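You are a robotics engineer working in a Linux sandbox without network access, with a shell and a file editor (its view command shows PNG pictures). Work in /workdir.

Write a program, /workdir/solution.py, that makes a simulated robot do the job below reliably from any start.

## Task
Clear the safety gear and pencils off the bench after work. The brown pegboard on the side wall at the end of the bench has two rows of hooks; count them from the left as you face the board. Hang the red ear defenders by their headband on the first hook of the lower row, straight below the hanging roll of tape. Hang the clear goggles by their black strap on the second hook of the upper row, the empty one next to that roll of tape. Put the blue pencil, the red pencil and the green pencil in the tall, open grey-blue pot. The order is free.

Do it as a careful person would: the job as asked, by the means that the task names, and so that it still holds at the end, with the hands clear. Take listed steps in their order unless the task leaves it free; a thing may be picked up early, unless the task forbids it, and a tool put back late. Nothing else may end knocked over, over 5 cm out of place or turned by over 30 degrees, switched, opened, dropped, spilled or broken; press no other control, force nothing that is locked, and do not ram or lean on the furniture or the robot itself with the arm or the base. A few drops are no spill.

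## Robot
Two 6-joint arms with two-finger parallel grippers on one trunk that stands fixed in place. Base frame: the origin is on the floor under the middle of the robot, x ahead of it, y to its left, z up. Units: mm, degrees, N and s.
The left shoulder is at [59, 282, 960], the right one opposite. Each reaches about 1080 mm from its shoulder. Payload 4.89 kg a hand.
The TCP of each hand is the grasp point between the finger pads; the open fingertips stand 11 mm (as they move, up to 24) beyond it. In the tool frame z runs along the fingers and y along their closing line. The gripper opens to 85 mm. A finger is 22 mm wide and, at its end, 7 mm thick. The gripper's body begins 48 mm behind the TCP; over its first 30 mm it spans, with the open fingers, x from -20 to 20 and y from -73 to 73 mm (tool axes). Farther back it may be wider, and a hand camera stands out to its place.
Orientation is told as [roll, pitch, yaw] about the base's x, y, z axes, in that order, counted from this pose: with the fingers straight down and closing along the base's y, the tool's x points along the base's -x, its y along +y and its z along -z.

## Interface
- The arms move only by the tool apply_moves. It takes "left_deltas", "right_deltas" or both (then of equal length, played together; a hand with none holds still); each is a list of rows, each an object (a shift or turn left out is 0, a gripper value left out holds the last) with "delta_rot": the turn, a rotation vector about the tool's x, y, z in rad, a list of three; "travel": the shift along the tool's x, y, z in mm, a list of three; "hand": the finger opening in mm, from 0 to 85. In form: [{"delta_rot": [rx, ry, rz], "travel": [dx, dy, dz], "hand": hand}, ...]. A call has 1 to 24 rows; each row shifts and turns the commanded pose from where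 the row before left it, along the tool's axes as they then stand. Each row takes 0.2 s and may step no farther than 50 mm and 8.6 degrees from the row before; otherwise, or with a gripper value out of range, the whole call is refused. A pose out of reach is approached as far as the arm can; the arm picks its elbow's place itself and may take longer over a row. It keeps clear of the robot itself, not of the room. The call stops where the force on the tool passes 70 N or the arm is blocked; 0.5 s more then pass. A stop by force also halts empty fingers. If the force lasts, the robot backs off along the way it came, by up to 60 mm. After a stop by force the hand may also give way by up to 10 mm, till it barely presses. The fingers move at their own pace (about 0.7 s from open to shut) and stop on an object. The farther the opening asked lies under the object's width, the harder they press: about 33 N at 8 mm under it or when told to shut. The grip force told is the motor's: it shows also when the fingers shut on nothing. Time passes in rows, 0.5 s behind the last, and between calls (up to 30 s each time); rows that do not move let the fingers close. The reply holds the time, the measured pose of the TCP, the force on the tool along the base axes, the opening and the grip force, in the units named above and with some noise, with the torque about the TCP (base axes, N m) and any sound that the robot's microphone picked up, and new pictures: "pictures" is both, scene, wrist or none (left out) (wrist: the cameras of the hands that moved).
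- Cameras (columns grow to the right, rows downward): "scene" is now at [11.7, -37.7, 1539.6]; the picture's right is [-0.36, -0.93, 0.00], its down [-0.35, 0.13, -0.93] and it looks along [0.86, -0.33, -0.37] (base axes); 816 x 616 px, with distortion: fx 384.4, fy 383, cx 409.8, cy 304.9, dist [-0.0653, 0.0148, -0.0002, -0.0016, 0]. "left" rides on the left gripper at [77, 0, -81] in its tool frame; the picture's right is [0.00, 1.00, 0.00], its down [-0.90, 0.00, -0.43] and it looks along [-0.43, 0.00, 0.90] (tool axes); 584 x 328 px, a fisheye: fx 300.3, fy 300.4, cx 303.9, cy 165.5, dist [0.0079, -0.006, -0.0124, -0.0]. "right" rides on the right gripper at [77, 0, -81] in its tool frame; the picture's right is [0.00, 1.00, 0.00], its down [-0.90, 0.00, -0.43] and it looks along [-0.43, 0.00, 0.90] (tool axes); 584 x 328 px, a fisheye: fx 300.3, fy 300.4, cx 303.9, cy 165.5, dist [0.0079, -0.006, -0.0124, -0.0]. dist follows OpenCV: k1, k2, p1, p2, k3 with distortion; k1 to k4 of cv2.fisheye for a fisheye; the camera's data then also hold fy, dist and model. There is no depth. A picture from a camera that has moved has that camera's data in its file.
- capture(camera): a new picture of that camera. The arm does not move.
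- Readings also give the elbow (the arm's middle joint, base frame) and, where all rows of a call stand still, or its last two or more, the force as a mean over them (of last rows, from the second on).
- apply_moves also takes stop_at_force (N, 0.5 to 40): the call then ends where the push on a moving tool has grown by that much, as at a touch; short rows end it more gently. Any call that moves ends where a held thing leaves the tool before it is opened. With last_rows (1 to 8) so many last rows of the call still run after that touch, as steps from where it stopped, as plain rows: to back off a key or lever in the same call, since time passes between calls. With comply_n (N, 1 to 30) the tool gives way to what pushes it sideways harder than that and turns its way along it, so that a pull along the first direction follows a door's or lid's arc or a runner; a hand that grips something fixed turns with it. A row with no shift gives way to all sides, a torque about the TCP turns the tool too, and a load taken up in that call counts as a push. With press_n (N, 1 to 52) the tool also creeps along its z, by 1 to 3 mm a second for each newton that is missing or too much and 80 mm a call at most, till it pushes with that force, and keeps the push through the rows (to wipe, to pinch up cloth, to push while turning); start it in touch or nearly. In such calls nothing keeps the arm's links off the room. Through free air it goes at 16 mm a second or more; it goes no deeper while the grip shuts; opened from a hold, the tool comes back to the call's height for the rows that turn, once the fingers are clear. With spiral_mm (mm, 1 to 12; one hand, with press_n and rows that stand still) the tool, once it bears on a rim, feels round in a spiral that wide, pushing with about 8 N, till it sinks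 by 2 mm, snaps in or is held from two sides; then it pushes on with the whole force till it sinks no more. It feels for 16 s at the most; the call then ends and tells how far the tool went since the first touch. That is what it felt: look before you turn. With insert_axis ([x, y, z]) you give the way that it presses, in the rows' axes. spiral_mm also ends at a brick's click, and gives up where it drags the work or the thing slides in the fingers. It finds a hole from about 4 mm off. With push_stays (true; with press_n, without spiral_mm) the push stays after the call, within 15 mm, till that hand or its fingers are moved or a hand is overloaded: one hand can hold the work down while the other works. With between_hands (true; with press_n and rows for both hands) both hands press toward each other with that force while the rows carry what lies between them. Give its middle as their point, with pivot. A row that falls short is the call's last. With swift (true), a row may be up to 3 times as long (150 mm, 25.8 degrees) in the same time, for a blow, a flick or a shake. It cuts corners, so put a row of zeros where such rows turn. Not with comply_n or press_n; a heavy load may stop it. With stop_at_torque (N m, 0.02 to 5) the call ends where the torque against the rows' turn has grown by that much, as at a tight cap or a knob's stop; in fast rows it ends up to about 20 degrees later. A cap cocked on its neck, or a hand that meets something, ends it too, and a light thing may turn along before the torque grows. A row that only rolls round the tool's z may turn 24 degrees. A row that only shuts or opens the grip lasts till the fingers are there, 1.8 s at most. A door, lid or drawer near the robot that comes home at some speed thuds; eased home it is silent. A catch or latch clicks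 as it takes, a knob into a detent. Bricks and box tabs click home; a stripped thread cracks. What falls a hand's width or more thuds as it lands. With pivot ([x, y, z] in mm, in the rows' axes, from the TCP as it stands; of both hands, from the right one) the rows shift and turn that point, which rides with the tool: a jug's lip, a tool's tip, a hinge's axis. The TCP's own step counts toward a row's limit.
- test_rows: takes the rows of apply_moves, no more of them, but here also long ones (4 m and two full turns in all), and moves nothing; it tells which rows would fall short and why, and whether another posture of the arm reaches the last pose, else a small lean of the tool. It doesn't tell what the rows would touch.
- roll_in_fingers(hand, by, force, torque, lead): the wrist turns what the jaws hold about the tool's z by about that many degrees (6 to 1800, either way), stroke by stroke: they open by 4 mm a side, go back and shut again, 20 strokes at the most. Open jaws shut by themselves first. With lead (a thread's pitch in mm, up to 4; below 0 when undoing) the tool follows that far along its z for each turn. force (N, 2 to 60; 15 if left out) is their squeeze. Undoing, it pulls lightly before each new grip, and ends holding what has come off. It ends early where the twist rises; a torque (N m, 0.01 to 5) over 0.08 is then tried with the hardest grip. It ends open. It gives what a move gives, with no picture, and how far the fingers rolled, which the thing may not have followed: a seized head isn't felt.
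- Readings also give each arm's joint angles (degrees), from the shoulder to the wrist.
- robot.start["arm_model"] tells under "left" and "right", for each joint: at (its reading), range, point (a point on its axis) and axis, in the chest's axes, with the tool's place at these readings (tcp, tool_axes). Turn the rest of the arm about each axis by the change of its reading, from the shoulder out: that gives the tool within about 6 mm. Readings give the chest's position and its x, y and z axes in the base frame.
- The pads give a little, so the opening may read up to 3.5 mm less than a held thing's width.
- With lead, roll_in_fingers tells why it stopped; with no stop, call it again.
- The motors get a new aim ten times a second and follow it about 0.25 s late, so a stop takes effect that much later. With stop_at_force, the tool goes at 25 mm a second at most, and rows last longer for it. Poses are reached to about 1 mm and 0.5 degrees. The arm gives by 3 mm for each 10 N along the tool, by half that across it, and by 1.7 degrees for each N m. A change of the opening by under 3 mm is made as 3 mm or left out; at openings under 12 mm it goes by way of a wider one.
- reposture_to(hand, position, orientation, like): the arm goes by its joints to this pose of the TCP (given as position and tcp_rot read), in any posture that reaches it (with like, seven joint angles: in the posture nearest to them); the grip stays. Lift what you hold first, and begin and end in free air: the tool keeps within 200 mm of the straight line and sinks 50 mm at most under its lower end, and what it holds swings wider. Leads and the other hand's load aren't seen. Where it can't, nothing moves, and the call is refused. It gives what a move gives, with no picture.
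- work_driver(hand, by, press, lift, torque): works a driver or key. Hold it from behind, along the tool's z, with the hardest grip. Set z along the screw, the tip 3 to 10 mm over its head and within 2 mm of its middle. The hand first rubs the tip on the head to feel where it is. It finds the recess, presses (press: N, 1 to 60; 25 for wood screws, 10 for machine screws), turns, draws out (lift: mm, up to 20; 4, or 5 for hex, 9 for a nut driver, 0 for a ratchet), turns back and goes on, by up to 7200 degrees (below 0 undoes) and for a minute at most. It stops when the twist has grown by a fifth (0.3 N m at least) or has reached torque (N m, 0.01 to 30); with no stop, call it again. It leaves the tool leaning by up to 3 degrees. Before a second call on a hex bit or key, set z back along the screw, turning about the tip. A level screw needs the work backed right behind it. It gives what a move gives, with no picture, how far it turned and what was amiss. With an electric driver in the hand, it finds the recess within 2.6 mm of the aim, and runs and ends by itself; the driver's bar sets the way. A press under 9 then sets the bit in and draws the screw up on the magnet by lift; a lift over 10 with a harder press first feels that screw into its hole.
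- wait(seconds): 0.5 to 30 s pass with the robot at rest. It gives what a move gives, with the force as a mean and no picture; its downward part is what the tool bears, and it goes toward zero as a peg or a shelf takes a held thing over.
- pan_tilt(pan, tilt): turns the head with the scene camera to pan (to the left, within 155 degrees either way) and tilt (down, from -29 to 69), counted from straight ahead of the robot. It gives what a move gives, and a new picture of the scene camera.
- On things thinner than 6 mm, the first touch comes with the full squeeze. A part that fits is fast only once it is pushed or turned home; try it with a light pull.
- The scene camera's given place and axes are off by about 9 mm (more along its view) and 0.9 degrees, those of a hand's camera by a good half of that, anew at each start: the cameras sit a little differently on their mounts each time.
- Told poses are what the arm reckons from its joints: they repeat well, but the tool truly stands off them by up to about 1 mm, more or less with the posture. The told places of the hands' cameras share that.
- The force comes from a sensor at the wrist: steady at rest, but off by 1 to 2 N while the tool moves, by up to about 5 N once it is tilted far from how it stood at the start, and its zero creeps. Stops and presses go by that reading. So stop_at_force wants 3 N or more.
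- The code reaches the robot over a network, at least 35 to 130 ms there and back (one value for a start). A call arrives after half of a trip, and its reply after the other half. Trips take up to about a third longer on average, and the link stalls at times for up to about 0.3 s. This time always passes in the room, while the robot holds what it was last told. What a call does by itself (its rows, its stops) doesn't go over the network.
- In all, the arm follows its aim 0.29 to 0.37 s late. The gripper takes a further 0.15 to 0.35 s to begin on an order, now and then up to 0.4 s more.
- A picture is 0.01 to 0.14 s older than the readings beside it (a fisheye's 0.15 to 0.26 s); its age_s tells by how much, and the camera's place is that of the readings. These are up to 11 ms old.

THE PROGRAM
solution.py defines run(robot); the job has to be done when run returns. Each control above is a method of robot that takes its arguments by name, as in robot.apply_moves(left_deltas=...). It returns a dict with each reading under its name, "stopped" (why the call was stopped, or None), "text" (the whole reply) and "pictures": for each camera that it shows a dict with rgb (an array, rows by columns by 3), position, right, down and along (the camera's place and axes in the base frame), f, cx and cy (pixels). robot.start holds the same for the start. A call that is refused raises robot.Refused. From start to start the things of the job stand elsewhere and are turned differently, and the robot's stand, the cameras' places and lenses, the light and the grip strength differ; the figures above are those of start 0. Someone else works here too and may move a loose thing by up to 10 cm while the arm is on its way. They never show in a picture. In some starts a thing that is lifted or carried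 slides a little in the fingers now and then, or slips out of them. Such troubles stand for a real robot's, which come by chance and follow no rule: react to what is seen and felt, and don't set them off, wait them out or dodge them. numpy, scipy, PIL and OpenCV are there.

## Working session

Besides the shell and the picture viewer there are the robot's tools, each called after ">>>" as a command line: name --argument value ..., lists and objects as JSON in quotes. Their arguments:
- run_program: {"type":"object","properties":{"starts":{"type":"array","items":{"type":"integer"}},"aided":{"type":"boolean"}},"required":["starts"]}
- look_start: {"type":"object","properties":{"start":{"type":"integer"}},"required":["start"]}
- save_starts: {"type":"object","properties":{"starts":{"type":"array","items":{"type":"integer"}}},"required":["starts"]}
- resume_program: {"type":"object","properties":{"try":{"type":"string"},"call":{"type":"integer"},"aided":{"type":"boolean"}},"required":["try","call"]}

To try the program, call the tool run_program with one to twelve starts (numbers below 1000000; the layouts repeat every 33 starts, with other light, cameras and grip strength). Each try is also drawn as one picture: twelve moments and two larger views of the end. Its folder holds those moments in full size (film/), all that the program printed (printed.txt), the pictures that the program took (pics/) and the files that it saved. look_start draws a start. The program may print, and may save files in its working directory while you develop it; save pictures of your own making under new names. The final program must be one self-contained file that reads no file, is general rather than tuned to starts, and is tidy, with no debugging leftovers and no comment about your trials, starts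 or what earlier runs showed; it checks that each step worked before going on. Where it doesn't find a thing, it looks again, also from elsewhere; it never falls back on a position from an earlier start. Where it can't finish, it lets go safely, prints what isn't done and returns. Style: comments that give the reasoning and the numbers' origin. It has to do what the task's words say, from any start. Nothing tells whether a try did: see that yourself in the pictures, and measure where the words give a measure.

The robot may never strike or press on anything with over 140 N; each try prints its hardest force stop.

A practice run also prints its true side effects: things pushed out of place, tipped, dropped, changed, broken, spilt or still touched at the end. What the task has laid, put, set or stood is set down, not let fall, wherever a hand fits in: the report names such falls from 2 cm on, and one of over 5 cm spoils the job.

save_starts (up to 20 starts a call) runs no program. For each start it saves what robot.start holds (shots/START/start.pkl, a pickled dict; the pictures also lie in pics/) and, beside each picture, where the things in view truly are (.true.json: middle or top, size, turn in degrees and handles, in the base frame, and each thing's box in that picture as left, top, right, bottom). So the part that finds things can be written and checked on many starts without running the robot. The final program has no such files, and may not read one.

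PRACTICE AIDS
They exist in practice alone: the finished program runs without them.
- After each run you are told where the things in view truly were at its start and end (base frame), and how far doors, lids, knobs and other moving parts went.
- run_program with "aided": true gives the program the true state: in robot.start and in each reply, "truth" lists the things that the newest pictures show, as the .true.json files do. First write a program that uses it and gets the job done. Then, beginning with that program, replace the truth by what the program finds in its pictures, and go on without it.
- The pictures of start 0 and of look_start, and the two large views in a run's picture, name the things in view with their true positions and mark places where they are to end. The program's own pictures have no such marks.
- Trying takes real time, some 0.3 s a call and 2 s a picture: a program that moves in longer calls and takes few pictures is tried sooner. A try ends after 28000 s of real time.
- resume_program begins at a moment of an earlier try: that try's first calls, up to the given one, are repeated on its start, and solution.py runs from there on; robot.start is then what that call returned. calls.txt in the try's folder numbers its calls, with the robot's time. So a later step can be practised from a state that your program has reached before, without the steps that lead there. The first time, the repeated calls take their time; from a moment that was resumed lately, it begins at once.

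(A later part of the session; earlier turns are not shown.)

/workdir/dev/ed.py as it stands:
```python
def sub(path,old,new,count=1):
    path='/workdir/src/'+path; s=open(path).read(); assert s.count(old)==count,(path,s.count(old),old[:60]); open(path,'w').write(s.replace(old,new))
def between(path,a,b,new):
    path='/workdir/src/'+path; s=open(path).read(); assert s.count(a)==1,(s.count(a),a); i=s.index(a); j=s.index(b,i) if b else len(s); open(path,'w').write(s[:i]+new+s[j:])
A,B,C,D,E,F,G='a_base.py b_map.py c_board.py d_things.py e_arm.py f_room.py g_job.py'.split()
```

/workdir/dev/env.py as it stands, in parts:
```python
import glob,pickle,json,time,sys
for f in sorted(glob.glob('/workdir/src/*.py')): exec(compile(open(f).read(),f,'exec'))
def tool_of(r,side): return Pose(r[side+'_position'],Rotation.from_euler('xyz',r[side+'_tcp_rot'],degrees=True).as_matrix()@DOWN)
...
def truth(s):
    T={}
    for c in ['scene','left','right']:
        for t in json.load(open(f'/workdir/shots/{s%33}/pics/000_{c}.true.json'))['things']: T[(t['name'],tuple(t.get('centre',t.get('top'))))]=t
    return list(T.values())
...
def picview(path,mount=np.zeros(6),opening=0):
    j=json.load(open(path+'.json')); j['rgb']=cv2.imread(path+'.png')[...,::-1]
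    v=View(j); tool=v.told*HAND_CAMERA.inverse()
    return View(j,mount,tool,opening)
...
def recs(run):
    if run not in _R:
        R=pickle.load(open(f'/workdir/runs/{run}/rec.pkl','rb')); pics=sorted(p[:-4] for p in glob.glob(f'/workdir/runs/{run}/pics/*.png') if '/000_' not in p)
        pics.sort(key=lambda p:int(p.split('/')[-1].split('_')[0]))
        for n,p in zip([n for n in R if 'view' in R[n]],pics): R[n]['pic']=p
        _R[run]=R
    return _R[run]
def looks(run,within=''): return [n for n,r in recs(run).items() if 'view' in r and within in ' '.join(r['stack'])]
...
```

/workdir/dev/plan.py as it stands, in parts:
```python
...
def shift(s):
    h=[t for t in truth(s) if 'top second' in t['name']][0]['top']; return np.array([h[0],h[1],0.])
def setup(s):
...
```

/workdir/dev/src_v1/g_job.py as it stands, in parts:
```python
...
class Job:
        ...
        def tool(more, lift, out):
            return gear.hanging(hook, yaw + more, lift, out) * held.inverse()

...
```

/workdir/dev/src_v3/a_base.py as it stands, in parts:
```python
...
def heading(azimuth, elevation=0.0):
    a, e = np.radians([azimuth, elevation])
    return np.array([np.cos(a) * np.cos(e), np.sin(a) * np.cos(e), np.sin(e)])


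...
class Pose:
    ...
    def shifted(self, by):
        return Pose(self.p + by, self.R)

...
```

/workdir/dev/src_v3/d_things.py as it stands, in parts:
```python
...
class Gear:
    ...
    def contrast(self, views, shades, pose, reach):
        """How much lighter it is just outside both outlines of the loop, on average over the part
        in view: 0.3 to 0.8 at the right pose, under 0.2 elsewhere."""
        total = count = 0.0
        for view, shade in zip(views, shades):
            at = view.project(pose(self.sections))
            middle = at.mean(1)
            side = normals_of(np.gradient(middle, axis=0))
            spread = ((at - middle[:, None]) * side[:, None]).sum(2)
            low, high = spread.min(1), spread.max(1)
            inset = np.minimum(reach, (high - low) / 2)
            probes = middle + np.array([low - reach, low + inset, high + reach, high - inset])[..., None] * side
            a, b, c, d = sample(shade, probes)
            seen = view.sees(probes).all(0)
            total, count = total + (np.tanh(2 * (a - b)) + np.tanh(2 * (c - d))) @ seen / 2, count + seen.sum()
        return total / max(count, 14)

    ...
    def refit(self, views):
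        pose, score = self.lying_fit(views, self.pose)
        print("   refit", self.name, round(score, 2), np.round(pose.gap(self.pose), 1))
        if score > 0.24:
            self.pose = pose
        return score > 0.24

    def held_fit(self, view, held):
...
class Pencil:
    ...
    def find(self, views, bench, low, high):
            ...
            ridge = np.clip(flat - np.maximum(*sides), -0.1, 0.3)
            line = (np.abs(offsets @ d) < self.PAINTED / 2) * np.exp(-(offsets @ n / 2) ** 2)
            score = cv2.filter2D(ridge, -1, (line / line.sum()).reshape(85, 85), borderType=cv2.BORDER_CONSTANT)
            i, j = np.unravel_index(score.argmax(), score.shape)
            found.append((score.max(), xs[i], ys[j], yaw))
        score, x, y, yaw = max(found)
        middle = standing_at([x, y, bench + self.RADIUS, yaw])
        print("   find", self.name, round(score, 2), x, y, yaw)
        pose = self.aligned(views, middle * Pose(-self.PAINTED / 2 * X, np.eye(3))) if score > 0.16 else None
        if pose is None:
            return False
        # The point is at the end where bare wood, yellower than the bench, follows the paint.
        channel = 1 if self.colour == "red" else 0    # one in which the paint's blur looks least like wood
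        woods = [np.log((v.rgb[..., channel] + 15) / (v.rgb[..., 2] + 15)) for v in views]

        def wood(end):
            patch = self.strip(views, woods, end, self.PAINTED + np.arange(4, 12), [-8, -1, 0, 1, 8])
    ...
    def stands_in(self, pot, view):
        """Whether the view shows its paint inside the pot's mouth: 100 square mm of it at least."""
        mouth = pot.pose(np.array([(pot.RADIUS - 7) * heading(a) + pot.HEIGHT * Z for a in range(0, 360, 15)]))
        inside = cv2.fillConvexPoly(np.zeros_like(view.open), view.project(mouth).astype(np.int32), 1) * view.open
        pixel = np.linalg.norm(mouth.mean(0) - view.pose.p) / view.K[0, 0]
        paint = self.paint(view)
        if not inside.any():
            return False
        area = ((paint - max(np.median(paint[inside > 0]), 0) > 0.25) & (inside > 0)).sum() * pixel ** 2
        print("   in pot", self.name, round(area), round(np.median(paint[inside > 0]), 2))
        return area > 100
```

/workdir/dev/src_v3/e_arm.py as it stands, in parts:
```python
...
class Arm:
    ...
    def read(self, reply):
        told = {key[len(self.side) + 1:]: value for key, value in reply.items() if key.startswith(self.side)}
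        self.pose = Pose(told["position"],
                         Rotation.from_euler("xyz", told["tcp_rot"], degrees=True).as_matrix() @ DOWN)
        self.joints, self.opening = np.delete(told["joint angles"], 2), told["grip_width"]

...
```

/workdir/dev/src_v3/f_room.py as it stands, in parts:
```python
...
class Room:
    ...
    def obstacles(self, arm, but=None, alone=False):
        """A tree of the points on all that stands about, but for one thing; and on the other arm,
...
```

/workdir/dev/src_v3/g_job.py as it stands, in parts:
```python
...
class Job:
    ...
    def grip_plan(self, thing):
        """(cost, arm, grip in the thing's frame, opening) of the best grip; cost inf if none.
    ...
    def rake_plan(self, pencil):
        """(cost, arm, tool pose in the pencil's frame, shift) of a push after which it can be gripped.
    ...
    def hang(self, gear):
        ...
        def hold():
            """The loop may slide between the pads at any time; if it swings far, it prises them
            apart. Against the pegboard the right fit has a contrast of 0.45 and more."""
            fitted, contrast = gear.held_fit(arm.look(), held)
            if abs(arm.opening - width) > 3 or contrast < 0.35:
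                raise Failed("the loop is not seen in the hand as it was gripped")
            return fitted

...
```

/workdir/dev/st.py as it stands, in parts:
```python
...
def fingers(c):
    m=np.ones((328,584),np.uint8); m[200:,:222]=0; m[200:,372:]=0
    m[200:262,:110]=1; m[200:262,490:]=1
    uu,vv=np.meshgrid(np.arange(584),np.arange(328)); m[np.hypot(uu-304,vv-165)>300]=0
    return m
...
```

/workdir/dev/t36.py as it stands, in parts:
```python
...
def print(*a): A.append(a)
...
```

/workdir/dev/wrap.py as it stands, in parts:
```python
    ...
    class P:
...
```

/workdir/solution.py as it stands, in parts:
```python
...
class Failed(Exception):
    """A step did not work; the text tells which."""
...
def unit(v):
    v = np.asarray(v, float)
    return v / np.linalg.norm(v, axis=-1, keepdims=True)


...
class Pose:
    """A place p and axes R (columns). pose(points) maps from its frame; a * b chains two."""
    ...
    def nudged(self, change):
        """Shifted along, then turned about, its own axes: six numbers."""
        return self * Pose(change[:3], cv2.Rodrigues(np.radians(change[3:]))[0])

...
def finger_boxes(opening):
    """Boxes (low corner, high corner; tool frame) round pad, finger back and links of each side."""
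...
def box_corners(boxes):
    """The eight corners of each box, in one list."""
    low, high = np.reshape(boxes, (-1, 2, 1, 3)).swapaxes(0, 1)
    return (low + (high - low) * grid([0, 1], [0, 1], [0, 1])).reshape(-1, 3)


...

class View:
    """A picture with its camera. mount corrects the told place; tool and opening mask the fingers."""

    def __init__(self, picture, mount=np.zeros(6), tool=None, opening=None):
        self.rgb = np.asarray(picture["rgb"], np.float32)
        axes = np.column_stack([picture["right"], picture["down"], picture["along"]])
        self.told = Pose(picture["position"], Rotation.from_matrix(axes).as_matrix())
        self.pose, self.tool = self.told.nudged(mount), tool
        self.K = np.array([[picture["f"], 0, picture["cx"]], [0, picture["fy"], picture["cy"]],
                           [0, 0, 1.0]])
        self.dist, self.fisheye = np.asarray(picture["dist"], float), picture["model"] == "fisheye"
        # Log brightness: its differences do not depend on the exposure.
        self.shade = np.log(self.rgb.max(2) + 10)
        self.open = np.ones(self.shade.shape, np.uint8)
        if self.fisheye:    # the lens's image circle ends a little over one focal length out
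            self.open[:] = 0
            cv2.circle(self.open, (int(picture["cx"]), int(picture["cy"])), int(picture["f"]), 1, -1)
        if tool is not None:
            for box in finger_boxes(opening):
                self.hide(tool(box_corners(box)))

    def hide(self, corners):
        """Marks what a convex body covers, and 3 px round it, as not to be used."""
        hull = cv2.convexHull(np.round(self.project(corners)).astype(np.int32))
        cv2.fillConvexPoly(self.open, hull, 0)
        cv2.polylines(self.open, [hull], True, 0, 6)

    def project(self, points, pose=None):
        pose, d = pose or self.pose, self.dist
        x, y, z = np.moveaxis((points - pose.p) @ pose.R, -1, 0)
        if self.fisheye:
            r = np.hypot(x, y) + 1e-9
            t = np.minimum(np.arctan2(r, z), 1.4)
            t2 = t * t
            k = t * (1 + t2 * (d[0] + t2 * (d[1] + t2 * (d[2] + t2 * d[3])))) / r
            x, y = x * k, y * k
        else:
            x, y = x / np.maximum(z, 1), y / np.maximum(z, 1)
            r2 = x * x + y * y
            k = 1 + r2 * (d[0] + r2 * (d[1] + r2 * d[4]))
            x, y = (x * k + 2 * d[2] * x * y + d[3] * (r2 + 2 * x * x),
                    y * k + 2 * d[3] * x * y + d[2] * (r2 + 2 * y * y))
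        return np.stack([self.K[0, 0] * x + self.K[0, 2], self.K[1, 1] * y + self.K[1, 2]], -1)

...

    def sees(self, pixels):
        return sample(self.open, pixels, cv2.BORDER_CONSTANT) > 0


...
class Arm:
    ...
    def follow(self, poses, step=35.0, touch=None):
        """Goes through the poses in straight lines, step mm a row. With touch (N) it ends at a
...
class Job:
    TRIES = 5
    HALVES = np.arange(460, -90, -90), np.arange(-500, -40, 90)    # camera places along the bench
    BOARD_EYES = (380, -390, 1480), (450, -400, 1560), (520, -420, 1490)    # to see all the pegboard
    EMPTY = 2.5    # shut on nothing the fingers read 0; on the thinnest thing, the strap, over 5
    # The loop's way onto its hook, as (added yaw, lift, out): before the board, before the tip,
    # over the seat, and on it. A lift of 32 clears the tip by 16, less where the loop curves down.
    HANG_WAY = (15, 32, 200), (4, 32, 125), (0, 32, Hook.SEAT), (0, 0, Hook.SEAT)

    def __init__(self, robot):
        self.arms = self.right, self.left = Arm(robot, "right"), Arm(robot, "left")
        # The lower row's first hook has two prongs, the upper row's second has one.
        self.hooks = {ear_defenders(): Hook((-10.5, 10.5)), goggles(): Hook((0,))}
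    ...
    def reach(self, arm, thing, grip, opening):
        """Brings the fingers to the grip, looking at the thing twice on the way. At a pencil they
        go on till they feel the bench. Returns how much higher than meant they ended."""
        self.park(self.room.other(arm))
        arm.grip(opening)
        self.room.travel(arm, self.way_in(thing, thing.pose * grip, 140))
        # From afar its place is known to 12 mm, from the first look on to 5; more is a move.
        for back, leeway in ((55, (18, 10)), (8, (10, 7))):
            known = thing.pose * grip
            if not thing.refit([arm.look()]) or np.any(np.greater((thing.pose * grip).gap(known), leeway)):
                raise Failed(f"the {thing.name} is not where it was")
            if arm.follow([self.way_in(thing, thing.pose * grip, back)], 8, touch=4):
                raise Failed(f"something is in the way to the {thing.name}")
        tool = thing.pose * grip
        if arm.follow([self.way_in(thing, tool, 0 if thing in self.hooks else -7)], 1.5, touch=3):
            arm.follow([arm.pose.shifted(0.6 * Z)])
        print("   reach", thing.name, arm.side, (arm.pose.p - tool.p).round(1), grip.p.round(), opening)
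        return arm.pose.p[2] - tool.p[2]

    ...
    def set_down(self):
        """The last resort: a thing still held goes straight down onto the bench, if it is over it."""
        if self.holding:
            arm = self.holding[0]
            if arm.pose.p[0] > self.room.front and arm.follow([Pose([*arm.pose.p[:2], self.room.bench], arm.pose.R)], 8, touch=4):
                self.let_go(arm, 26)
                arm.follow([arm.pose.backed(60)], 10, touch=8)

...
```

View /workdir/pics/s.png

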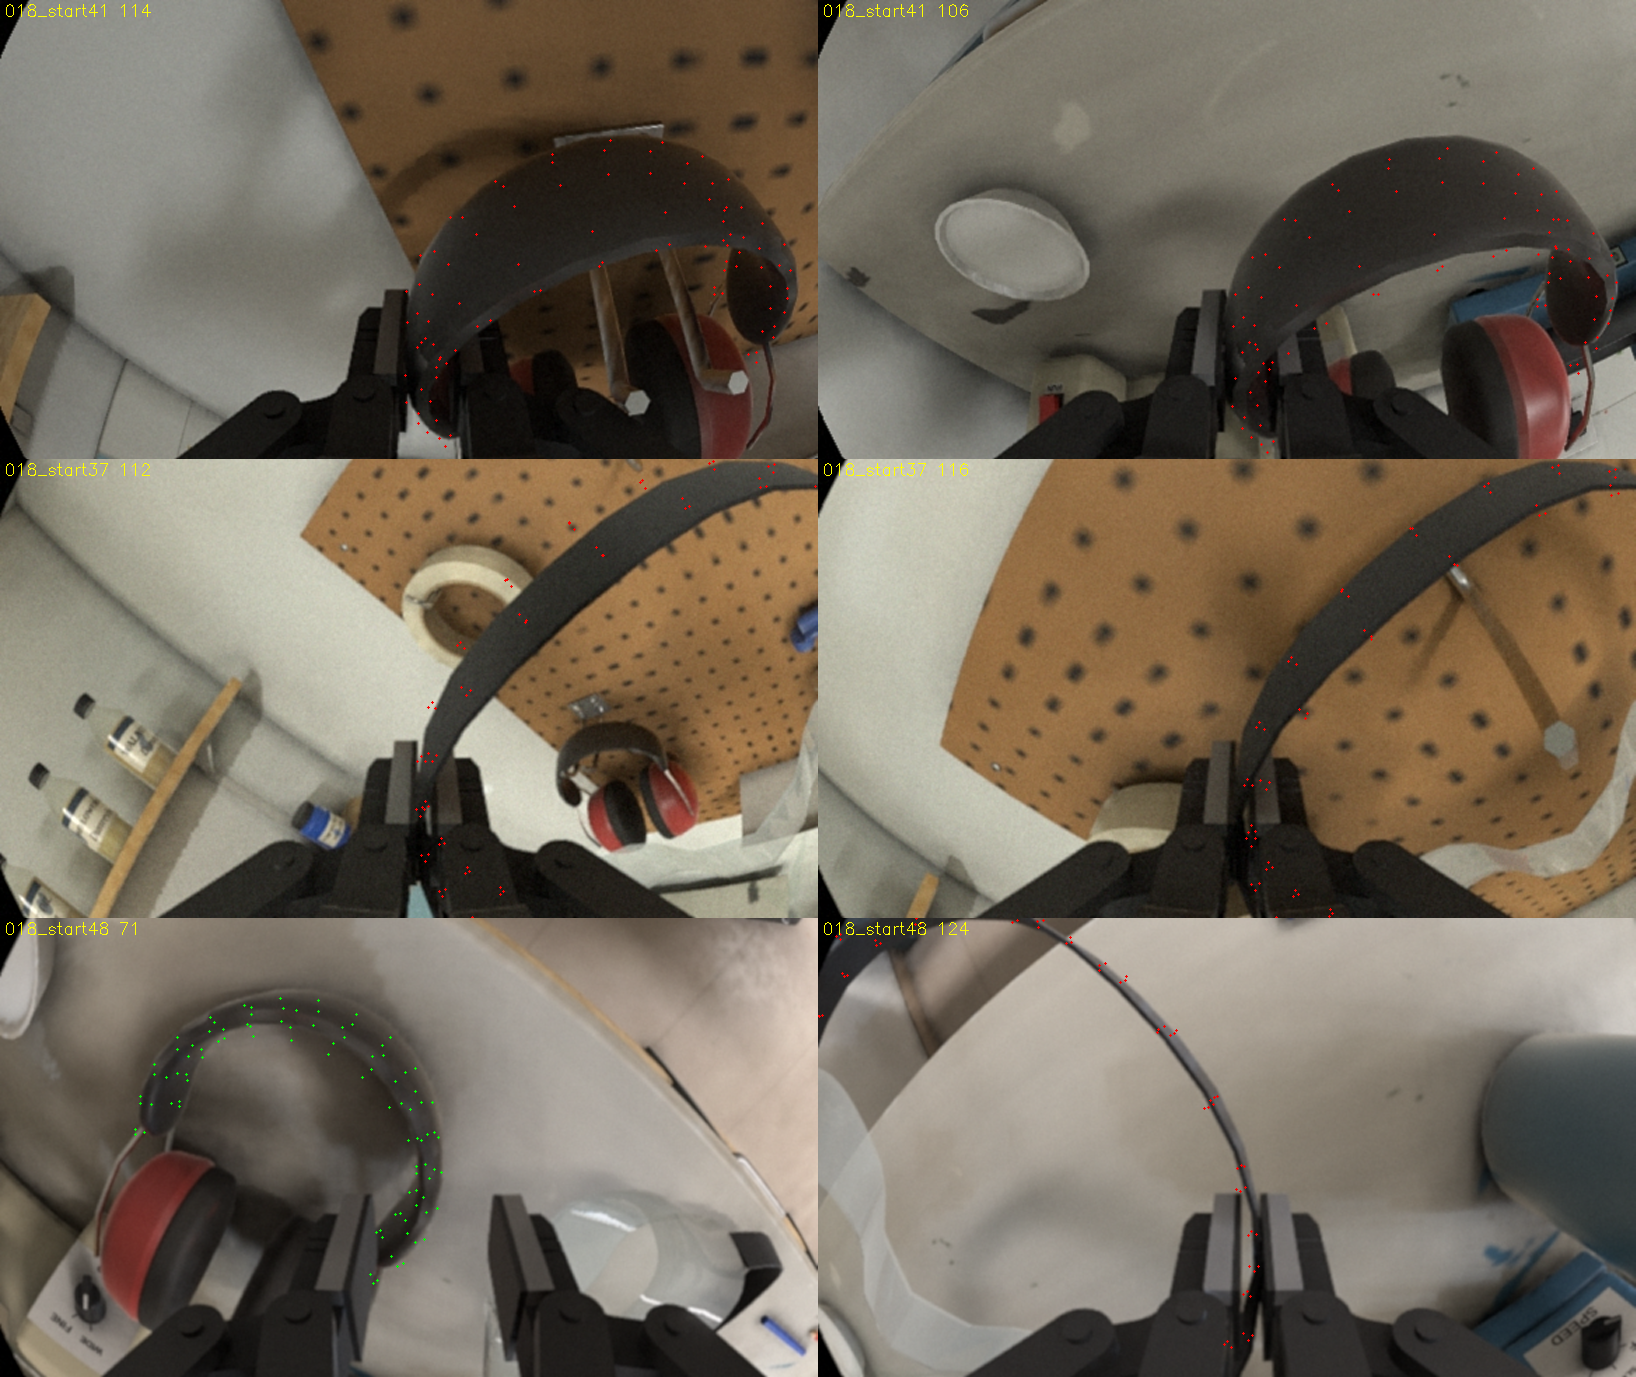

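```bash
cd /workdir; python - <<'E'
exec(open('/workdir/dev/ed.py').read())
sub(G,'apart. Against the pegboard the right fit has a contrast of 0.45 and more."""','apart. Against the pegboard, even in shadow, the right fit has a contrast of 0.35."""')
sub(G,'or contrast < 0.35:','or contrast < 0.22:')
sub(D,'''        if score > 0.24:
            self.pose = pose
        return score > 0.24
''','''        there = score > 0.16    # against its own shadow the band gives 0.25, the bare bench 0.05
        if there:
            self.pose = pose
        return there
''')
sub(D,'''mouth: 100 square mm of it at least."""''','''mouth. It shows 500 square mm of it,
        or as little as 60 from behind another pencil; without it there is none."""''')
sub(D,'return area > 100','return area > 40')
sub(D,'if score > 0.16 else None','if score > 0.14 else None')
sub(D,'at the right pose, under 0.2 elsewhere','at the right pose, about 0 elsewhere')
E
cat > dev/t37.py <<'E'
exec(open('/workdir/dev/env.py').read())
# resting places of the loose things through a run
for run in sorted(glob.glob('/workdir/runs/01[4-9]_*')+glob.glob('/workdir/runs/02*')):
    run=run.split('/')[-1]
    if sys.argv[1:] and not any(run.startswith(a) for a in sys.argv[1:]): continue
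    try: R=recs(run)
    except: continue
    s=int(run.split('start')[1]); start=[t for t in truth(s) if t['centre'][2]<1000] if 0 else [t for t in truth(s) if 'centre' in t and t['centre'][2]<1000 and 'yaw' in t]
    known=[(t['name'],np.array(t['centre']),t['yaw']) for t in start]
    for n in looks(run):
        if not any(k in R[n]['stack'] for k in('reach','sweep')): continue
        for t in R[n].get('truth',[]):
            if 'centre' not in t or 'yaw' not in t or t['centre'][2]>925: continue
            same=[k for k in known if k[0]==t['name']]
            if not same: known.append((t['name'],np.array(t['centre']),t['yaw'])); continue
            k=min(same,key=lambda k:np.linalg.norm(k[1]-t['centre']))
            d=np.array(t['centre'])-k[1]
            if np.linalg.norm(d)>6:
                print(run,n,t['name'],k[1].astype(int),d.astype(int),int(np.linalg.norm(d)),'yaw',k[2],'->',t['yaw'],'tilt',t['tilt'],'reach' if 'reach' in R[n]['stack'] else 'sweep'); known.append((t['name'],np.array(t['centre']),t['yaw']))
E
python dev/t37.py
```

```text
014_start14 135 ear defenders [ 694 -386  891] [54 28  0] 60 yaw -179.0 -> 176.0 tilt 0 reach
014_start14 286 worn pencil [805 203 854] [-40  19   0] 44 yaw 73.0 -> 51.0 tilt 0 sweep
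014_start2 96 ear defenders [ 700 -370  891] [-47 -67   0] 81 yaw 90.0 -> 91.0 tilt 0 reach
014_start20 198 worn pencil [819 208 854] [-7  0  0] 7 yaw 96.0 -> 96.0 tilt 60 sweep
014_start20 218 worn pencil [812 208 854] [-10  -1   0] 10 yaw 96.0 -> 96.0 tilt 60 sweep
014_start20 238 worn pencil [802 207 854] [-55  -7   0] 55 yaw 96.0 -> 96.0 tilt 60 sweep
015_start47 81 ear defenders [ 694 -386  891] [  2 -27   0] 27 yaw -179.0 -> 173.0 tilt 0 sweep
015_start47 214 worn pencil [805 203 854] [-37  21   0] 42 yaw 73.0 -> 35.0 tilt 0 sweep
015_start51 197 worn pencil [714 305 854] [  4 -20   0] 20 yaw 5.0 -> 22.0 tilt 0 sweep
015_start51 221 worn pencil [718 285 854] [-25 -11   0] 27 yaw 22.0 -> 21.0 tilt 0 sweep
015_start60 102 ear defenders [ 682 -356  891] [-8 -6  0] 10 yaw 78.0 -> 71.0 tilt 0 sweep
015_start60 254 worn pencil [799 384 854] [ 1 67  0] 67 yaw 91.0 -> 91.0 tilt 0 reach
015_start63 70 ear defenders [ 700 -470  891] [-18 -70   0] 72 yaw 90.0 -> 90.0 tilt 0 reach
015_start63 113 ear defenders [ 682 -540  891] [-5 -5  0] 7 yaw 90.0 -> 84.0 tilt 0 sweep
015_start63 168 ear defenders [ 677 -545  891] [-6 -7  0] 9 yaw 84.0 -> 78.0 tilt 0 sweep
015_start63 278 ear defenders [ 671 -552  891] [-8 -6  0] 10 yaw 78.0 -> 71.0 tilt 0 reach
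015_start63 371 worn pencil [812 216 854] [-64 -12   0] 65 yaw -78.0 -> -86.0 tilt 0 sweep
015_start63 536 catch dish [ 668 -670  860] [-3 -8  0] 8 yaw 90.0 -> 91.0 tilt 0 sweep
017_start49 195 worn pencil [763 111 854] [  2 -19   0] 19 yaw -180.0 -> -170.0 tilt 0 sweep
017_start56 120 ear defenders [ 700 -370  891] [-13  -8   0] 15 yaw 90.0 -> 88.0 tilt 0 sweep
017_start56 172 worn pencil [618 101 854] [-6 -4  0] 7 yaw 78.0 -> 78.0 tilt 0 sweep
017_start57 71 ear defenders [ 700 -370  891] [-46 -40   0] 60 yaw 90.0 -> 90.0 tilt 0 reach
017_start61 194 worn pencil [734 277 854] [ 22 -52   0] 56 yaw 151.0 -> 148.0 tilt 120 sweep
017_start96 98 safety goggles [ 710 -280  887] [ 11 -57   0] 58 yaw 90.0 -> 89.0 tilt 1 reach
017_start96 206 worn pencil [812 216 854] [-46  -9   0] 46 yaw -78.0 -> -85.0 tilt 0 sweep
018_start38 98 ear defenders [ 723 -398  891] [13 88  0] 88 yaw 121.0 -> 121.0 tilt 0 reach
018_start44 192 worn pencil [770 259 854] [  3 -17   0] 17 yaw 4.0 -> 17.0 tilt 0 sweep
018_start48 219 worn pencil [787 167 854] [-8  6  0] 10 yaw 167.0 -> 168.0 tilt 60 sweep
```

```bash
cd /workdir; cat > dev/t38.py <<'E'
__name__='x'
exec(open('/workdir/dev/plan.py').read())
kind=sys.argv[1]; rng=np.random.default_rng(int(sys.argv[2])); bad=[]; tot=0; t0=time.time()
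starts=sorted({int(p.split('start')[1].split('/')[0]) for p in glob.glob('/workdir/runs/01[578]_*/fixed.npy')})
while time.time()-t0<500:
    s=int(rng.choice(starts)); J=setup(s); J.room.front=shift(s)[0]+80
    i=rng.integers(2) if kind=='gear' else 2+rng.integers(3); t=J.todo[i]
    if kind!='gear':
        for g in J.hooks: g.pose=None
    d=rng.uniform(55,100)*heading(rng.uniform(0,360)); t.pose=t.pose.shifted(d); P=t.pose(t.points)
    tree=J.room.obstacles(J.right,t,alone=True)
    flat=cKDTree(tree.data[:,:2])
    if flat.query(P[:,:2])[0].min()<5 or P[:,0].min()<J.room.front: continue
    tot+=1; c=J.grip_plan(t)[0]; note=''
    if c==np.inf:
        for o in J.todo:
            if o is not t: o.pose=None
        c2=J.grip_plan(t)[0]; note=f'alone {c2:.1f}'
        if c2==np.inf and kind!='gear':
            try: note+=f' rake {J.rake_plan(t)[0]:.1f}'
            except Failed: note+=' NO RAKE'
        print(s,i,d[:2].round(),P.mean(0)[:2].round(),note,flush=True)
print(kind,'total',tot)
E
python dev/t38.py gear 1 > /tmp/g.txt & python dev/t38.py pencil 2 > /tmp/p.txt; wait; echo GEAR; grep -c alone /tmp/g.txt; grep -E 'inf|total' /tmp/g.txt | head -30; echo PENCIL; grep -c alone /tmp/p.txt; grep -E 'inf|total' /tmp/p.txt
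```

```text
GEAR
10
47 1 [34. 56.] [ 763. -116.] alone inf
47 1 [27. 51.] [ 756. -120.] alone inf
57 1 [61. 65.] [ 748. -118.] alone inf
47 1 [22. 63.] [ 750. -108.] alone inf
47 1 [25. 63.] [ 753. -108.] alone inf
47 1 [16. 62.] [ 745. -109.] alone inf
39 1 [ 94. -22.] [ 826. -177.] alone inf
57 1 [51. 81.] [ 738. -102.] alone inf
47 1 [31. 51.] [ 760. -120.] alone inf
42 1 [-3. 76.] [ 752. -181.] alone inf
gear total 657
PENCIL
36
38 4 [24. 69.] [835. 278.] alone inf rake 2.6
37 3 [88. 23.] [771. 140.] alone inf rake 3.2
60 4 [ -8. -86.] [791. 298.] alone inf rake 1.6
54 4 [28. 54.] [778. 194.] alone inf rake 2.1
51 3 [ 35. -45.] [763.  69.] alone inf rake 3.5
47 2 [73. 14.] [693.  64.] alone inf rake 4.1
60 4 [ -7. -69.] [792. 315.] alone inf rake 1.9
48 4 [ 0. 61.] [787. 228.] alone inf rake 3.3
49 4 [38. 40.] [626. 344.] alone inf NO RAKE
54 4 [ 48. -55.] [798.  85.] alone inf rake 4.5
96 4 [-42.  78.] [770. 294.] alone inf rake 10.0
48 4 [11. 59.] [798. 226.] alone inf rake 3.9
96 2 [ 44. -84.] [773.  52.] alone inf rake 2.5
45 2 [84. 29.] [709.  52.] alone inf rake 3.9
38 3 [ 51. -35.] [771.  15.] alone inf rake 3.1
49 4 [30. 71.] [618. 375.] alone inf NO RAKE
38 3 [ 54. -21.] [774.  29.] alone inf rake 3.6
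38 4 [15. 67.] [826. 276.] alone inf rake 7.7
38 4 [26. 55.] [837. 264.] alone inf rake 3.1
62 2 [54. 30.] [687. 305.] alone inf rake 2.6
96 4 [-21. -63.] [791. 153.] alone inf rake 4.3
54 4 [ 29. -75.] [779.  65.] alone inf rake 9.0
47 2 [64. 14.] [684.  64.] alone inf rake 3.5
54 4 [ 34. -52.] [784.  88.] alone inf rake 8.9
37 3 [77.  1.] [760. 118.] alone inf rake 2.8
45 3 [ 28. -81.] [698. -31.] alone inf rake 3.0
63 4 [-32.  86.] [780. 302.] alone inf rake 7.4
38 3 [ 51. -33.] [771.  17.] alone inf rake 3.2
96 4 [-55.  78.] [757. 294.] alone inf rake 12.6
54 4 [64. -6.] [814. 134.] alone inf rake 5.0
38 4 [35. 85.] [846. 294.] alone inf rake 3.5
pencil total 442
```

```bash
cd /workdir; cat src/*.py dev/wrap.py > solution.py; cat >> solution.py <<'E'

_fh=Job.find_hooks
def fh(self):
    # test only: skip the gear, and believe the pot elsewhere
    self.pot.pose=self.pot.pose.shifted(np.array([-45.,72,0]) if self.pot.pose.p[1]<0 else np.array([-30.,-80,0]))
    self.todo=list(self.pencils)
Job.find_hooks=fh
E
```

```text
(no output)
```

>>> run_program --starts '[54,52]' --aided true

```text
start 54: the program ran to its end; ended at 369 s after 127 calls; force stops 0; side effects: none; picture: runs/019_start54/film.png
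truly, at the start (base frame, mm): ear defenders middle [693.0, -434.0, 891.0], turned 112.0 degrees; bottom left tool board hook top [678.0, -828.0, 1453.0], turned -180.0 degrees; safety goggles middle [641.0, -224.0, 887.0], turned 7.0 degrees; top second tool board hook top [501.0, -828.0, 1656.0], turned -180.0 degrees; worn pencil middle [620.0, 0.0, 854.0], turned 90.0 degrees; blue brush pot middle [719.0, -29.0, 920.0], turned -77.0 degrees; worn pencil middle [682.0, 140.0, 854.0], turned 84.0 degrees; worn pencil middle [750.0, 140.0, 854.0], turned 90.0 degrees; porcelain mill jar middle [700.0, 354.0, 895.0], turned 90.0 degrees
truly, at the end (base frame, mm): ear defenders middle [693.0, -434.0, 891.0], turned 112.0 degrees; safety goggles middle [641.0, -224.0, 887.0], turned 7.0 degrees; top second tool board hook top [501.0, -828.0, 1656.0], turned -180.0 degrees; worn pencil middle [716.0, -41.0, 935.0], turned -41.0 degrees; blue brush pot middle [719.0, -29.0, 920.0], turned -77.0 degrees; worn pencil middle [735.0, -36.0, 938.0], turned -52.0 degrees; worn pencil middle [720.0, -31.0, 935.0], turned -48.0 degrees
truly, parts that move: jar mill speed dial turns from 0 (shut) to 120 (open) degrees: 0 at the start, 0 to 0 on the way, 0 at the end; three roll mill gap dial turns from 0 (shut) to 60 (open) degrees: 0 at the start, 0 to 0 on the way, 0 at the end; front jar roller turns from 0 (shut) to 360 (open) degrees: 0 at the start, 0 to 0 on the way, 0 at the end; back jar roller turns from 0 (shut) to 360 (open) degrees: 0 at the start, 0 to 0 on the way, 0 at the end; feed roller of the mill turns from 0 (shut) to 360 (open) degrees: 0 at the start, 0 to 0 on the way, 0 at the end; roller guard turns from 0 (shut) to 95 (open) degrees: -0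 at the start, -0 to -0 on the way, -0 at the end; three roll mill run switch turns from -7 (shut) to 7 (open) degrees: -7 at the start, -7 to -7 on the way, -7 at the end; middle roller of the mill turns from 0 (shut) to 360 (open) degrees: -0 at the start, -0 to -0 on the way, -0 at the end
[127] All done.

start 52: the program ran to its end; ended at 357 s after 130 calls; force stops 0; side effects: none; picture: runs/019_start52/film.png
truly, at the start (base frame, mm): ear defenders middle [750.0, -370.0, 891.0], turned 90.0 degrees; safety goggles middle [704.0, -182.0, 887.0], turned -163.0 degrees; top second tool board hook top [551.0, -778.0, 1656.0], turned -180.0 degrees; worn pencil middle [759.0, 183.0, 854.0], turned -163.0 degrees; blue brush pot middle [856.0, 41.0, 920.0], turned -180.0 degrees; worn pencil middle [698.0, -10.0, 854.0], turned 35.0 degrees; worn pencil middle [751.0, 260.0, 854.0], turned 19.0 degrees; porcelain mill jar middle [750.0, 404.0, 895.0], turned 90.0 degrees
truly, at the end (base frame, mm): ear defenders middle [750.0, -370.0, 891.0], turned 90.0 degrees; safety goggles middle [704.0, -182.0, 887.0], turned -163.0 degrees; top second tool board hook top [551.0, -778.0, 1656.0], turned -180.0 degrees; worn pencil middle [866.0, 37.0, 934.0], turned 123.0 degrees; blue brush pot middle [856.0, 41.0, 920.0], turned -180.0 degrees; worn pencil middle [862.0, 21.0, 940.0], turned -46.0 degrees; worn pencil middle [849.0, 22.0, 936.0], turned 135.0 degrees; cross screwdriver middle [245.0, -781.0, 1360.0], turned -132.0 degrees; g clamp middle [479.0, -812.0, 1377.0], turned -9.0 degrees
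truly, parts that move: three roll mill gap dial turns from 0 (shut) to 60 (open) degrees: 0 at the start, 0 to 0 on the way, 0 at the end; front jar roller turns from 0 (shut) to 360 (open) degrees: 0 at the start, 0 to 0 on the way, 0 at the end; jar mill speed dial turns from 0 (shut) to 120 (open) degrees: 0 at the start, 0 to 0 on the way, 0 at the end; feed roller of the mill turns from 0 (shut) to 360 (open) degrees: 0 at the start, 0 to 0 on the way, 0 at the end; three roll mill run switch turns from -7 (shut) to 7 (open) degrees: -7 at the start, -7 to -7 on the way, -7 at the end; roller guard turns from 0 (shut) to 95 (open) degrees: -0 at the start, -0 to -0 on the way, -0 at the end; sieve shaker start button slides from 0 (shut) to 4 (open) mm: -0 at the start, -0 to -0 on the way, -0 at the end; sieve shaker timer dial turns from 0 (shut) to 60 (open) degrees: 0 at the start, 0 to 0 on the way, 0 at the end
[130] All done.
```

```bash
cd /workdir; python - <<'E'
exec(open('/workdir/dev/ed.py').read())
between(A,'class View:','    def hide(','''class View:
    """A hand camera's picture. mount corrects its told place; tool and opening mask the fingers."""

    def __init__(self, picture, mount, tool, opening):
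        self.rgb = np.asarray(picture["rgb"], np.float32)
        axes = np.column_stack([picture["right"], picture["down"], picture["along"]])
        self.told = Pose(picture["position"], Rotation.from_matrix(axes).as_matrix())
        self.pose, self.tool = self.told.nudged(mount), tool
        self.K = np.array([[picture["f"], 0, picture["cx"]], [0, picture["fy"], picture["cy"]], [0, 0, 1.0]])
        self.dist = np.asarray(picture["dist"], float)
        # Log brightness: its differences do not depend on the exposure.
        self.shade = np.log(self.rgb.max(2) + 10)
        # The pixels to be used. The lens's image circle ends a little over one focal length out.
        self.open = np.zeros(self.shade.shape, np.uint8)
        cv2.circle(self.open, (int(picture["cx"]), int(picture["cy"])), int(picture["f"]), 1, -1)
        for box in finger_boxes(opening):
            self.hide(tool(box_corners(box)))

''')
between(A,'    def project(','    def sees(','''    def project(self, points, pose=None):
        """Pixels of the points by OpenCV's fisheye model, optionally from another camera pose."""
        pose, d = pose or self.pose, self.dist
        x, y, z = np.moveaxis((points - pose.p) @ pose.R, -1, 0)
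        r = np.hypot(x, y) + 1e-9
        t = np.minimum(np.arctan2(r, z), 1.4)    # beyond this the polynomial would fold back
        t2 = t * t
        k = t * (1 + t2 * (d[0] + t2 * (d[1] + t2 * (d[2] + t2 * d[3])))) / r
        return np.stack([self.K[0, 0] * k * x + self.K[0, 2], self.K[1, 1] * k * y + self.K[1, 2]], -1)

    def rays(self, pixels):
        flat = cv2.fisheye.undistortPoints(np.asarray(pixels, float).reshape(-1, 1, 2), self.K, self.dist)[:, 0]
        return unit(np.column_stack([flat, np.ones(len(flat))]) @ self.pose.R.T)

''')
sub(G,'raise Failed(f"the {thing.name} is not where it was")','raise Failed("not where it was last seen")')
sub(G,'on the thinnest thing, the strap, over 5','on the thinnest thing, the strap, 4.5')
sub(G,'''            if arm.pose.p[0] > self.room.front and arm.follow([Pose([*arm.pose.p[:2], self.room.bench], arm.pose.R)], 8, touch=4):
''','''            below = arm.pose.shifted((self.room.bench - arm.pose.p[2]) * Z)
            if arm.pose.p[0] > self.room.front and arm.follow([below], 8, touch=4):
''')
E
cat > dev/final.py <<'E'
import glob,re
s=''.join(open(f).read() for f in sorted(glob.glob('/workdir/src/*.py')))
s=re.sub(r'(?m)^ *print\("   .*\n','',s)
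s=re.sub(r'\n{4,}','\n\n\n',s)
open('/workdir/solution.py','w').write(s)
E
sed -i 's/    v=View(j); tool=v.told\*HAND_CAMERA.inverse()/    tool=Pose(j["position"],np.column_stack([j["right"],j["down"],j["along"]]))*HAND_CAMERA.inverse()/' dev/env.py
python dev/final.py; wc solution.py; awk 'length>120{print FILENAME": "FNR": "length}' solution.py; grep -n 'on_plane\|print(' solution.py; python -m pyflakes solution.py; sed -n '/^# -* the job/,$p' solution.py | sed -n '1,135p'
```

```text
 1641 11254 87151 solution.py
1228:                print("pegboard:", failure)
1575:                print("recovering:", failure)
1600:                        print(f"{thing.name}: not found")
1605:                print(f"{thing.name}: not seen in its place")
1607:                print(f"{thing.name}: {failure}")
1640:            print("Stopped:", failure)
1641:    print("Not done: " + ", ".join(thing.name for thing in job.todo) if job.todo else "All done.")
# ---------------------------------------------------------------- the job

def tightness(gap):
    """The cost of passing this close; the hand's and the map's errors add up to about 4 mm."""
    return np.inf if gap < 4 else (max(0.0, 15 - gap) / 7) ** 2


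def cheapest(options, what):
    """The option, a tuple that begins with its cost, that costs least."""
    best = min(options, key=lambda option: option[0], default=[np.inf])
    if best[0] == np.inf:
        raise Failed(f"no clear way {what}")
    return best


class Job:
    TRIES = 5
    HALVES = np.arange(460, -90, -90), np.arange(-500, -40, 90)    # camera places along the bench
    BOARD_EYES = (380, -390, 1480), (450, -400, 1560), (520, -420, 1490)    # to see all the pegboard
    EMPTY = 2.5    # shut on nothing the fingers read 0; on the thinnest thing, the strap, 4.5
    # The loop's way onto its hook, as (added yaw, lift, out): before the board, before the tip,
    # over the seat, and on it. A lift of 32 clears the tip by 16, less where the loop curves down.
    HANG_WAY = (15, 32, 200), (4, 32, 125), (0, 32, Hook.SEAT), (0, 0, Hook.SEAT)

    def __init__(self, robot):
        self.arms = self.right, self.left = Arm(robot, "right"), Arm(robot, "left")
        # The lower row's first hook has two prongs, the upper row's second has one.
        self.hooks = {ear_defenders(): Hook((-10.5, 10.5)), goggles(): Hook((0,))}
        self.pot, self.pencils = Pot(), [Pencil(colour) for colour in ("blue", "red", "green")]
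        self.room = Room(self.arms, [*self.hooks, self.pot, *self.pencils])
        self.todo = [*self.hooks, *self.pencils]
        self.tried = {thing: [] for thing in self.todo}    # the grips that each was reached for with
        self.holding = None    # arm, thing and the tool's pose at the grip, while a thing is held

    # ---- looking

    def park(self, arm):
        if arm.pose.gap(arm.home)[0] > 10:
            self.room.travel(arm, arm.home)

    def looks(self, arm, opening, cameras):
        """Yields views from those of the cameras (eye, along, top) that the arm can get to."""
        if abs(arm.opening - opening) > 3:
            arm.grip(opening)
        for camera in cameras:
            try:
                way = self.room.way(arm, aim_camera(*camera))
            except Failed:
                continue
            arm.follow(way, 45)
            yield arm.look()

    def views(self, arm, opening, cameras):
        views = list(self.looks(arm, opening, cameras))
        if len(views) < 2:
            raise Failed(f"the {arm.side} arm finds too few places to look from")
        return views

    def nearer_arm(self, place):
        """The arm on that side of the bench, with the other one parked."""
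        arm = self.right if place[1] < -60 else self.left
        self.park(self.room.other(arm))
        return arm

    def sweep(self, ys, x=490, pitch=-52):
        """Views of the bench from 450 mm over it, and the corners of the part that they show.
        Their zigzag gives level edges parallax too."""
        views = self.views(self.nearer_arm([x, np.mean(ys)]), 0, [
            ([x, y, 1300] + 35 * (-1) ** i * heading(0, pitch + 90), heading(0, pitch), -X) for i, y in enumerate(ys)])
        return views, (520, min(ys) - 175), (980, max(ys) + 130)

    def find(self, thing, views, low, high):
        """Searches the views for a thing. Pencils seen in or over the pot do not lie on the bench."""
        if thing in self.pencils and self.pot.pose is not None:
            for view in views:
                view.hide(self.pot.pose(self.pot.points * [1.2, 1.2, 1.25]))
        return thing.find(views, self.room.bench, low, high)

    def find_nearby(self, thing):
        """Searches round the thing's last place; it may have been moved by 100 mm."""
        if thing.pose is None:
            return False
        middle = thing.pose(thing.points.mean(0))
        views, _, _ = self.sweep(middle[1] + np.array([-120, -40, 40, 120]))
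        return self.find(thing, views, middle[:2] - 230, middle[:2] + 230)

    def find_anywhere(self, thing):
        """Searches the whole bench, then once more from steeper views that see behind things."""
        thing.pose = None
        return any(self.find(thing, *self.sweep(ys, *where)) for where in ((), (620, -72)) for ys in self.HALVES)

    def survey(self):
        room = self.room
        for arm in self.arms:
            arm.mount = calibrate(self.views(arm, 85, [(arm.mirror @ eye, heading(0, -85), -X)
                                                       for eye in ([600, -240, 1250], [560, -420, 1250])]))
        halves = [self.sweep(ys) for ys in self.HALVES]
        points = np.vstack([stereo_points(views) for views, _, _ in halves])
        room.bench = bench_height(points)
        room.front = np.percentile(points[np.abs(points[:, 2] - room.bench) < 4, 0], 5)
        for thing in room.things:
            # The gear is likelier at the pegboard's end of the bench, the rest in its middle.
            if not any(self.find(thing, *half) for half in halves[::-1 if thing in self.hooks else 1]):
                self.find_anywhere(thing)
        room.fixed = standing_obstacles(points, room.bench,
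                                        [t.pose(t.points) for t in room.things if t.pose is not None])
        # The map includes the pot if that was not found; a search for it must then go everywhere.
        for thing in self.pencils + [self.pot] * (self.pot.pose is not None):
            thing.others = cKDTree(room.fixed)

    def board_cameras(self, middle):
        """Places 250 mm round a point before the board, far enough apart to give its depth. For
        the squarer ones the hand is rolled, or the wrist would fold too far."""
        into = self.room.board.R[:, 1]
        square = np.degrees(np.arctan2(into[1], into[0]))
        return [(middle - 250 * heading(square + a, e), heading(square + a, e + 6), top)
                for a, e, top in ((21, 10, -Z), (36, 24, -Z), (10, 40, X - Z), (1, 24, X - Z), (11, -4, X - Z))]

    def find_hooks(self):
        """Finds the hooks still wanted from the roll of tape, then measures them from close by.
        If that fails it looks again from higher up, then from farther along the wall."""
        self.park(self.left)
        for aside in np.array([(0, 0, 0), (-20, -20, 60), (60, 20, -20)]):
            try:
                far = self.views(self.right, 85, [(eye + aside, heading(-55, 10), -Z) for eye in self.BOARD_EYES])
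                board = find_board(far)
                tape, self.room.board = find_tape(far, board), board
                # Straight below the tape, and the next to its right; the tape's middle is 40 mm under its row.
                windows = ((-15, 0, -280), (15, 0, -90)), ((90, 0, 15), (270, 0, 60))
                for hook, (low, high) in zip(self.hooks.values(), windows):
                    if hook.pose is None:
                        self.measure_hook(hook, far, tape + low, tape + high)
            except Failed as failure:
                print("pegboard:", failure)
            if all(hook.pose is not None for hook in self.hooks.values()):
python3.13: No module named pyflakes
```

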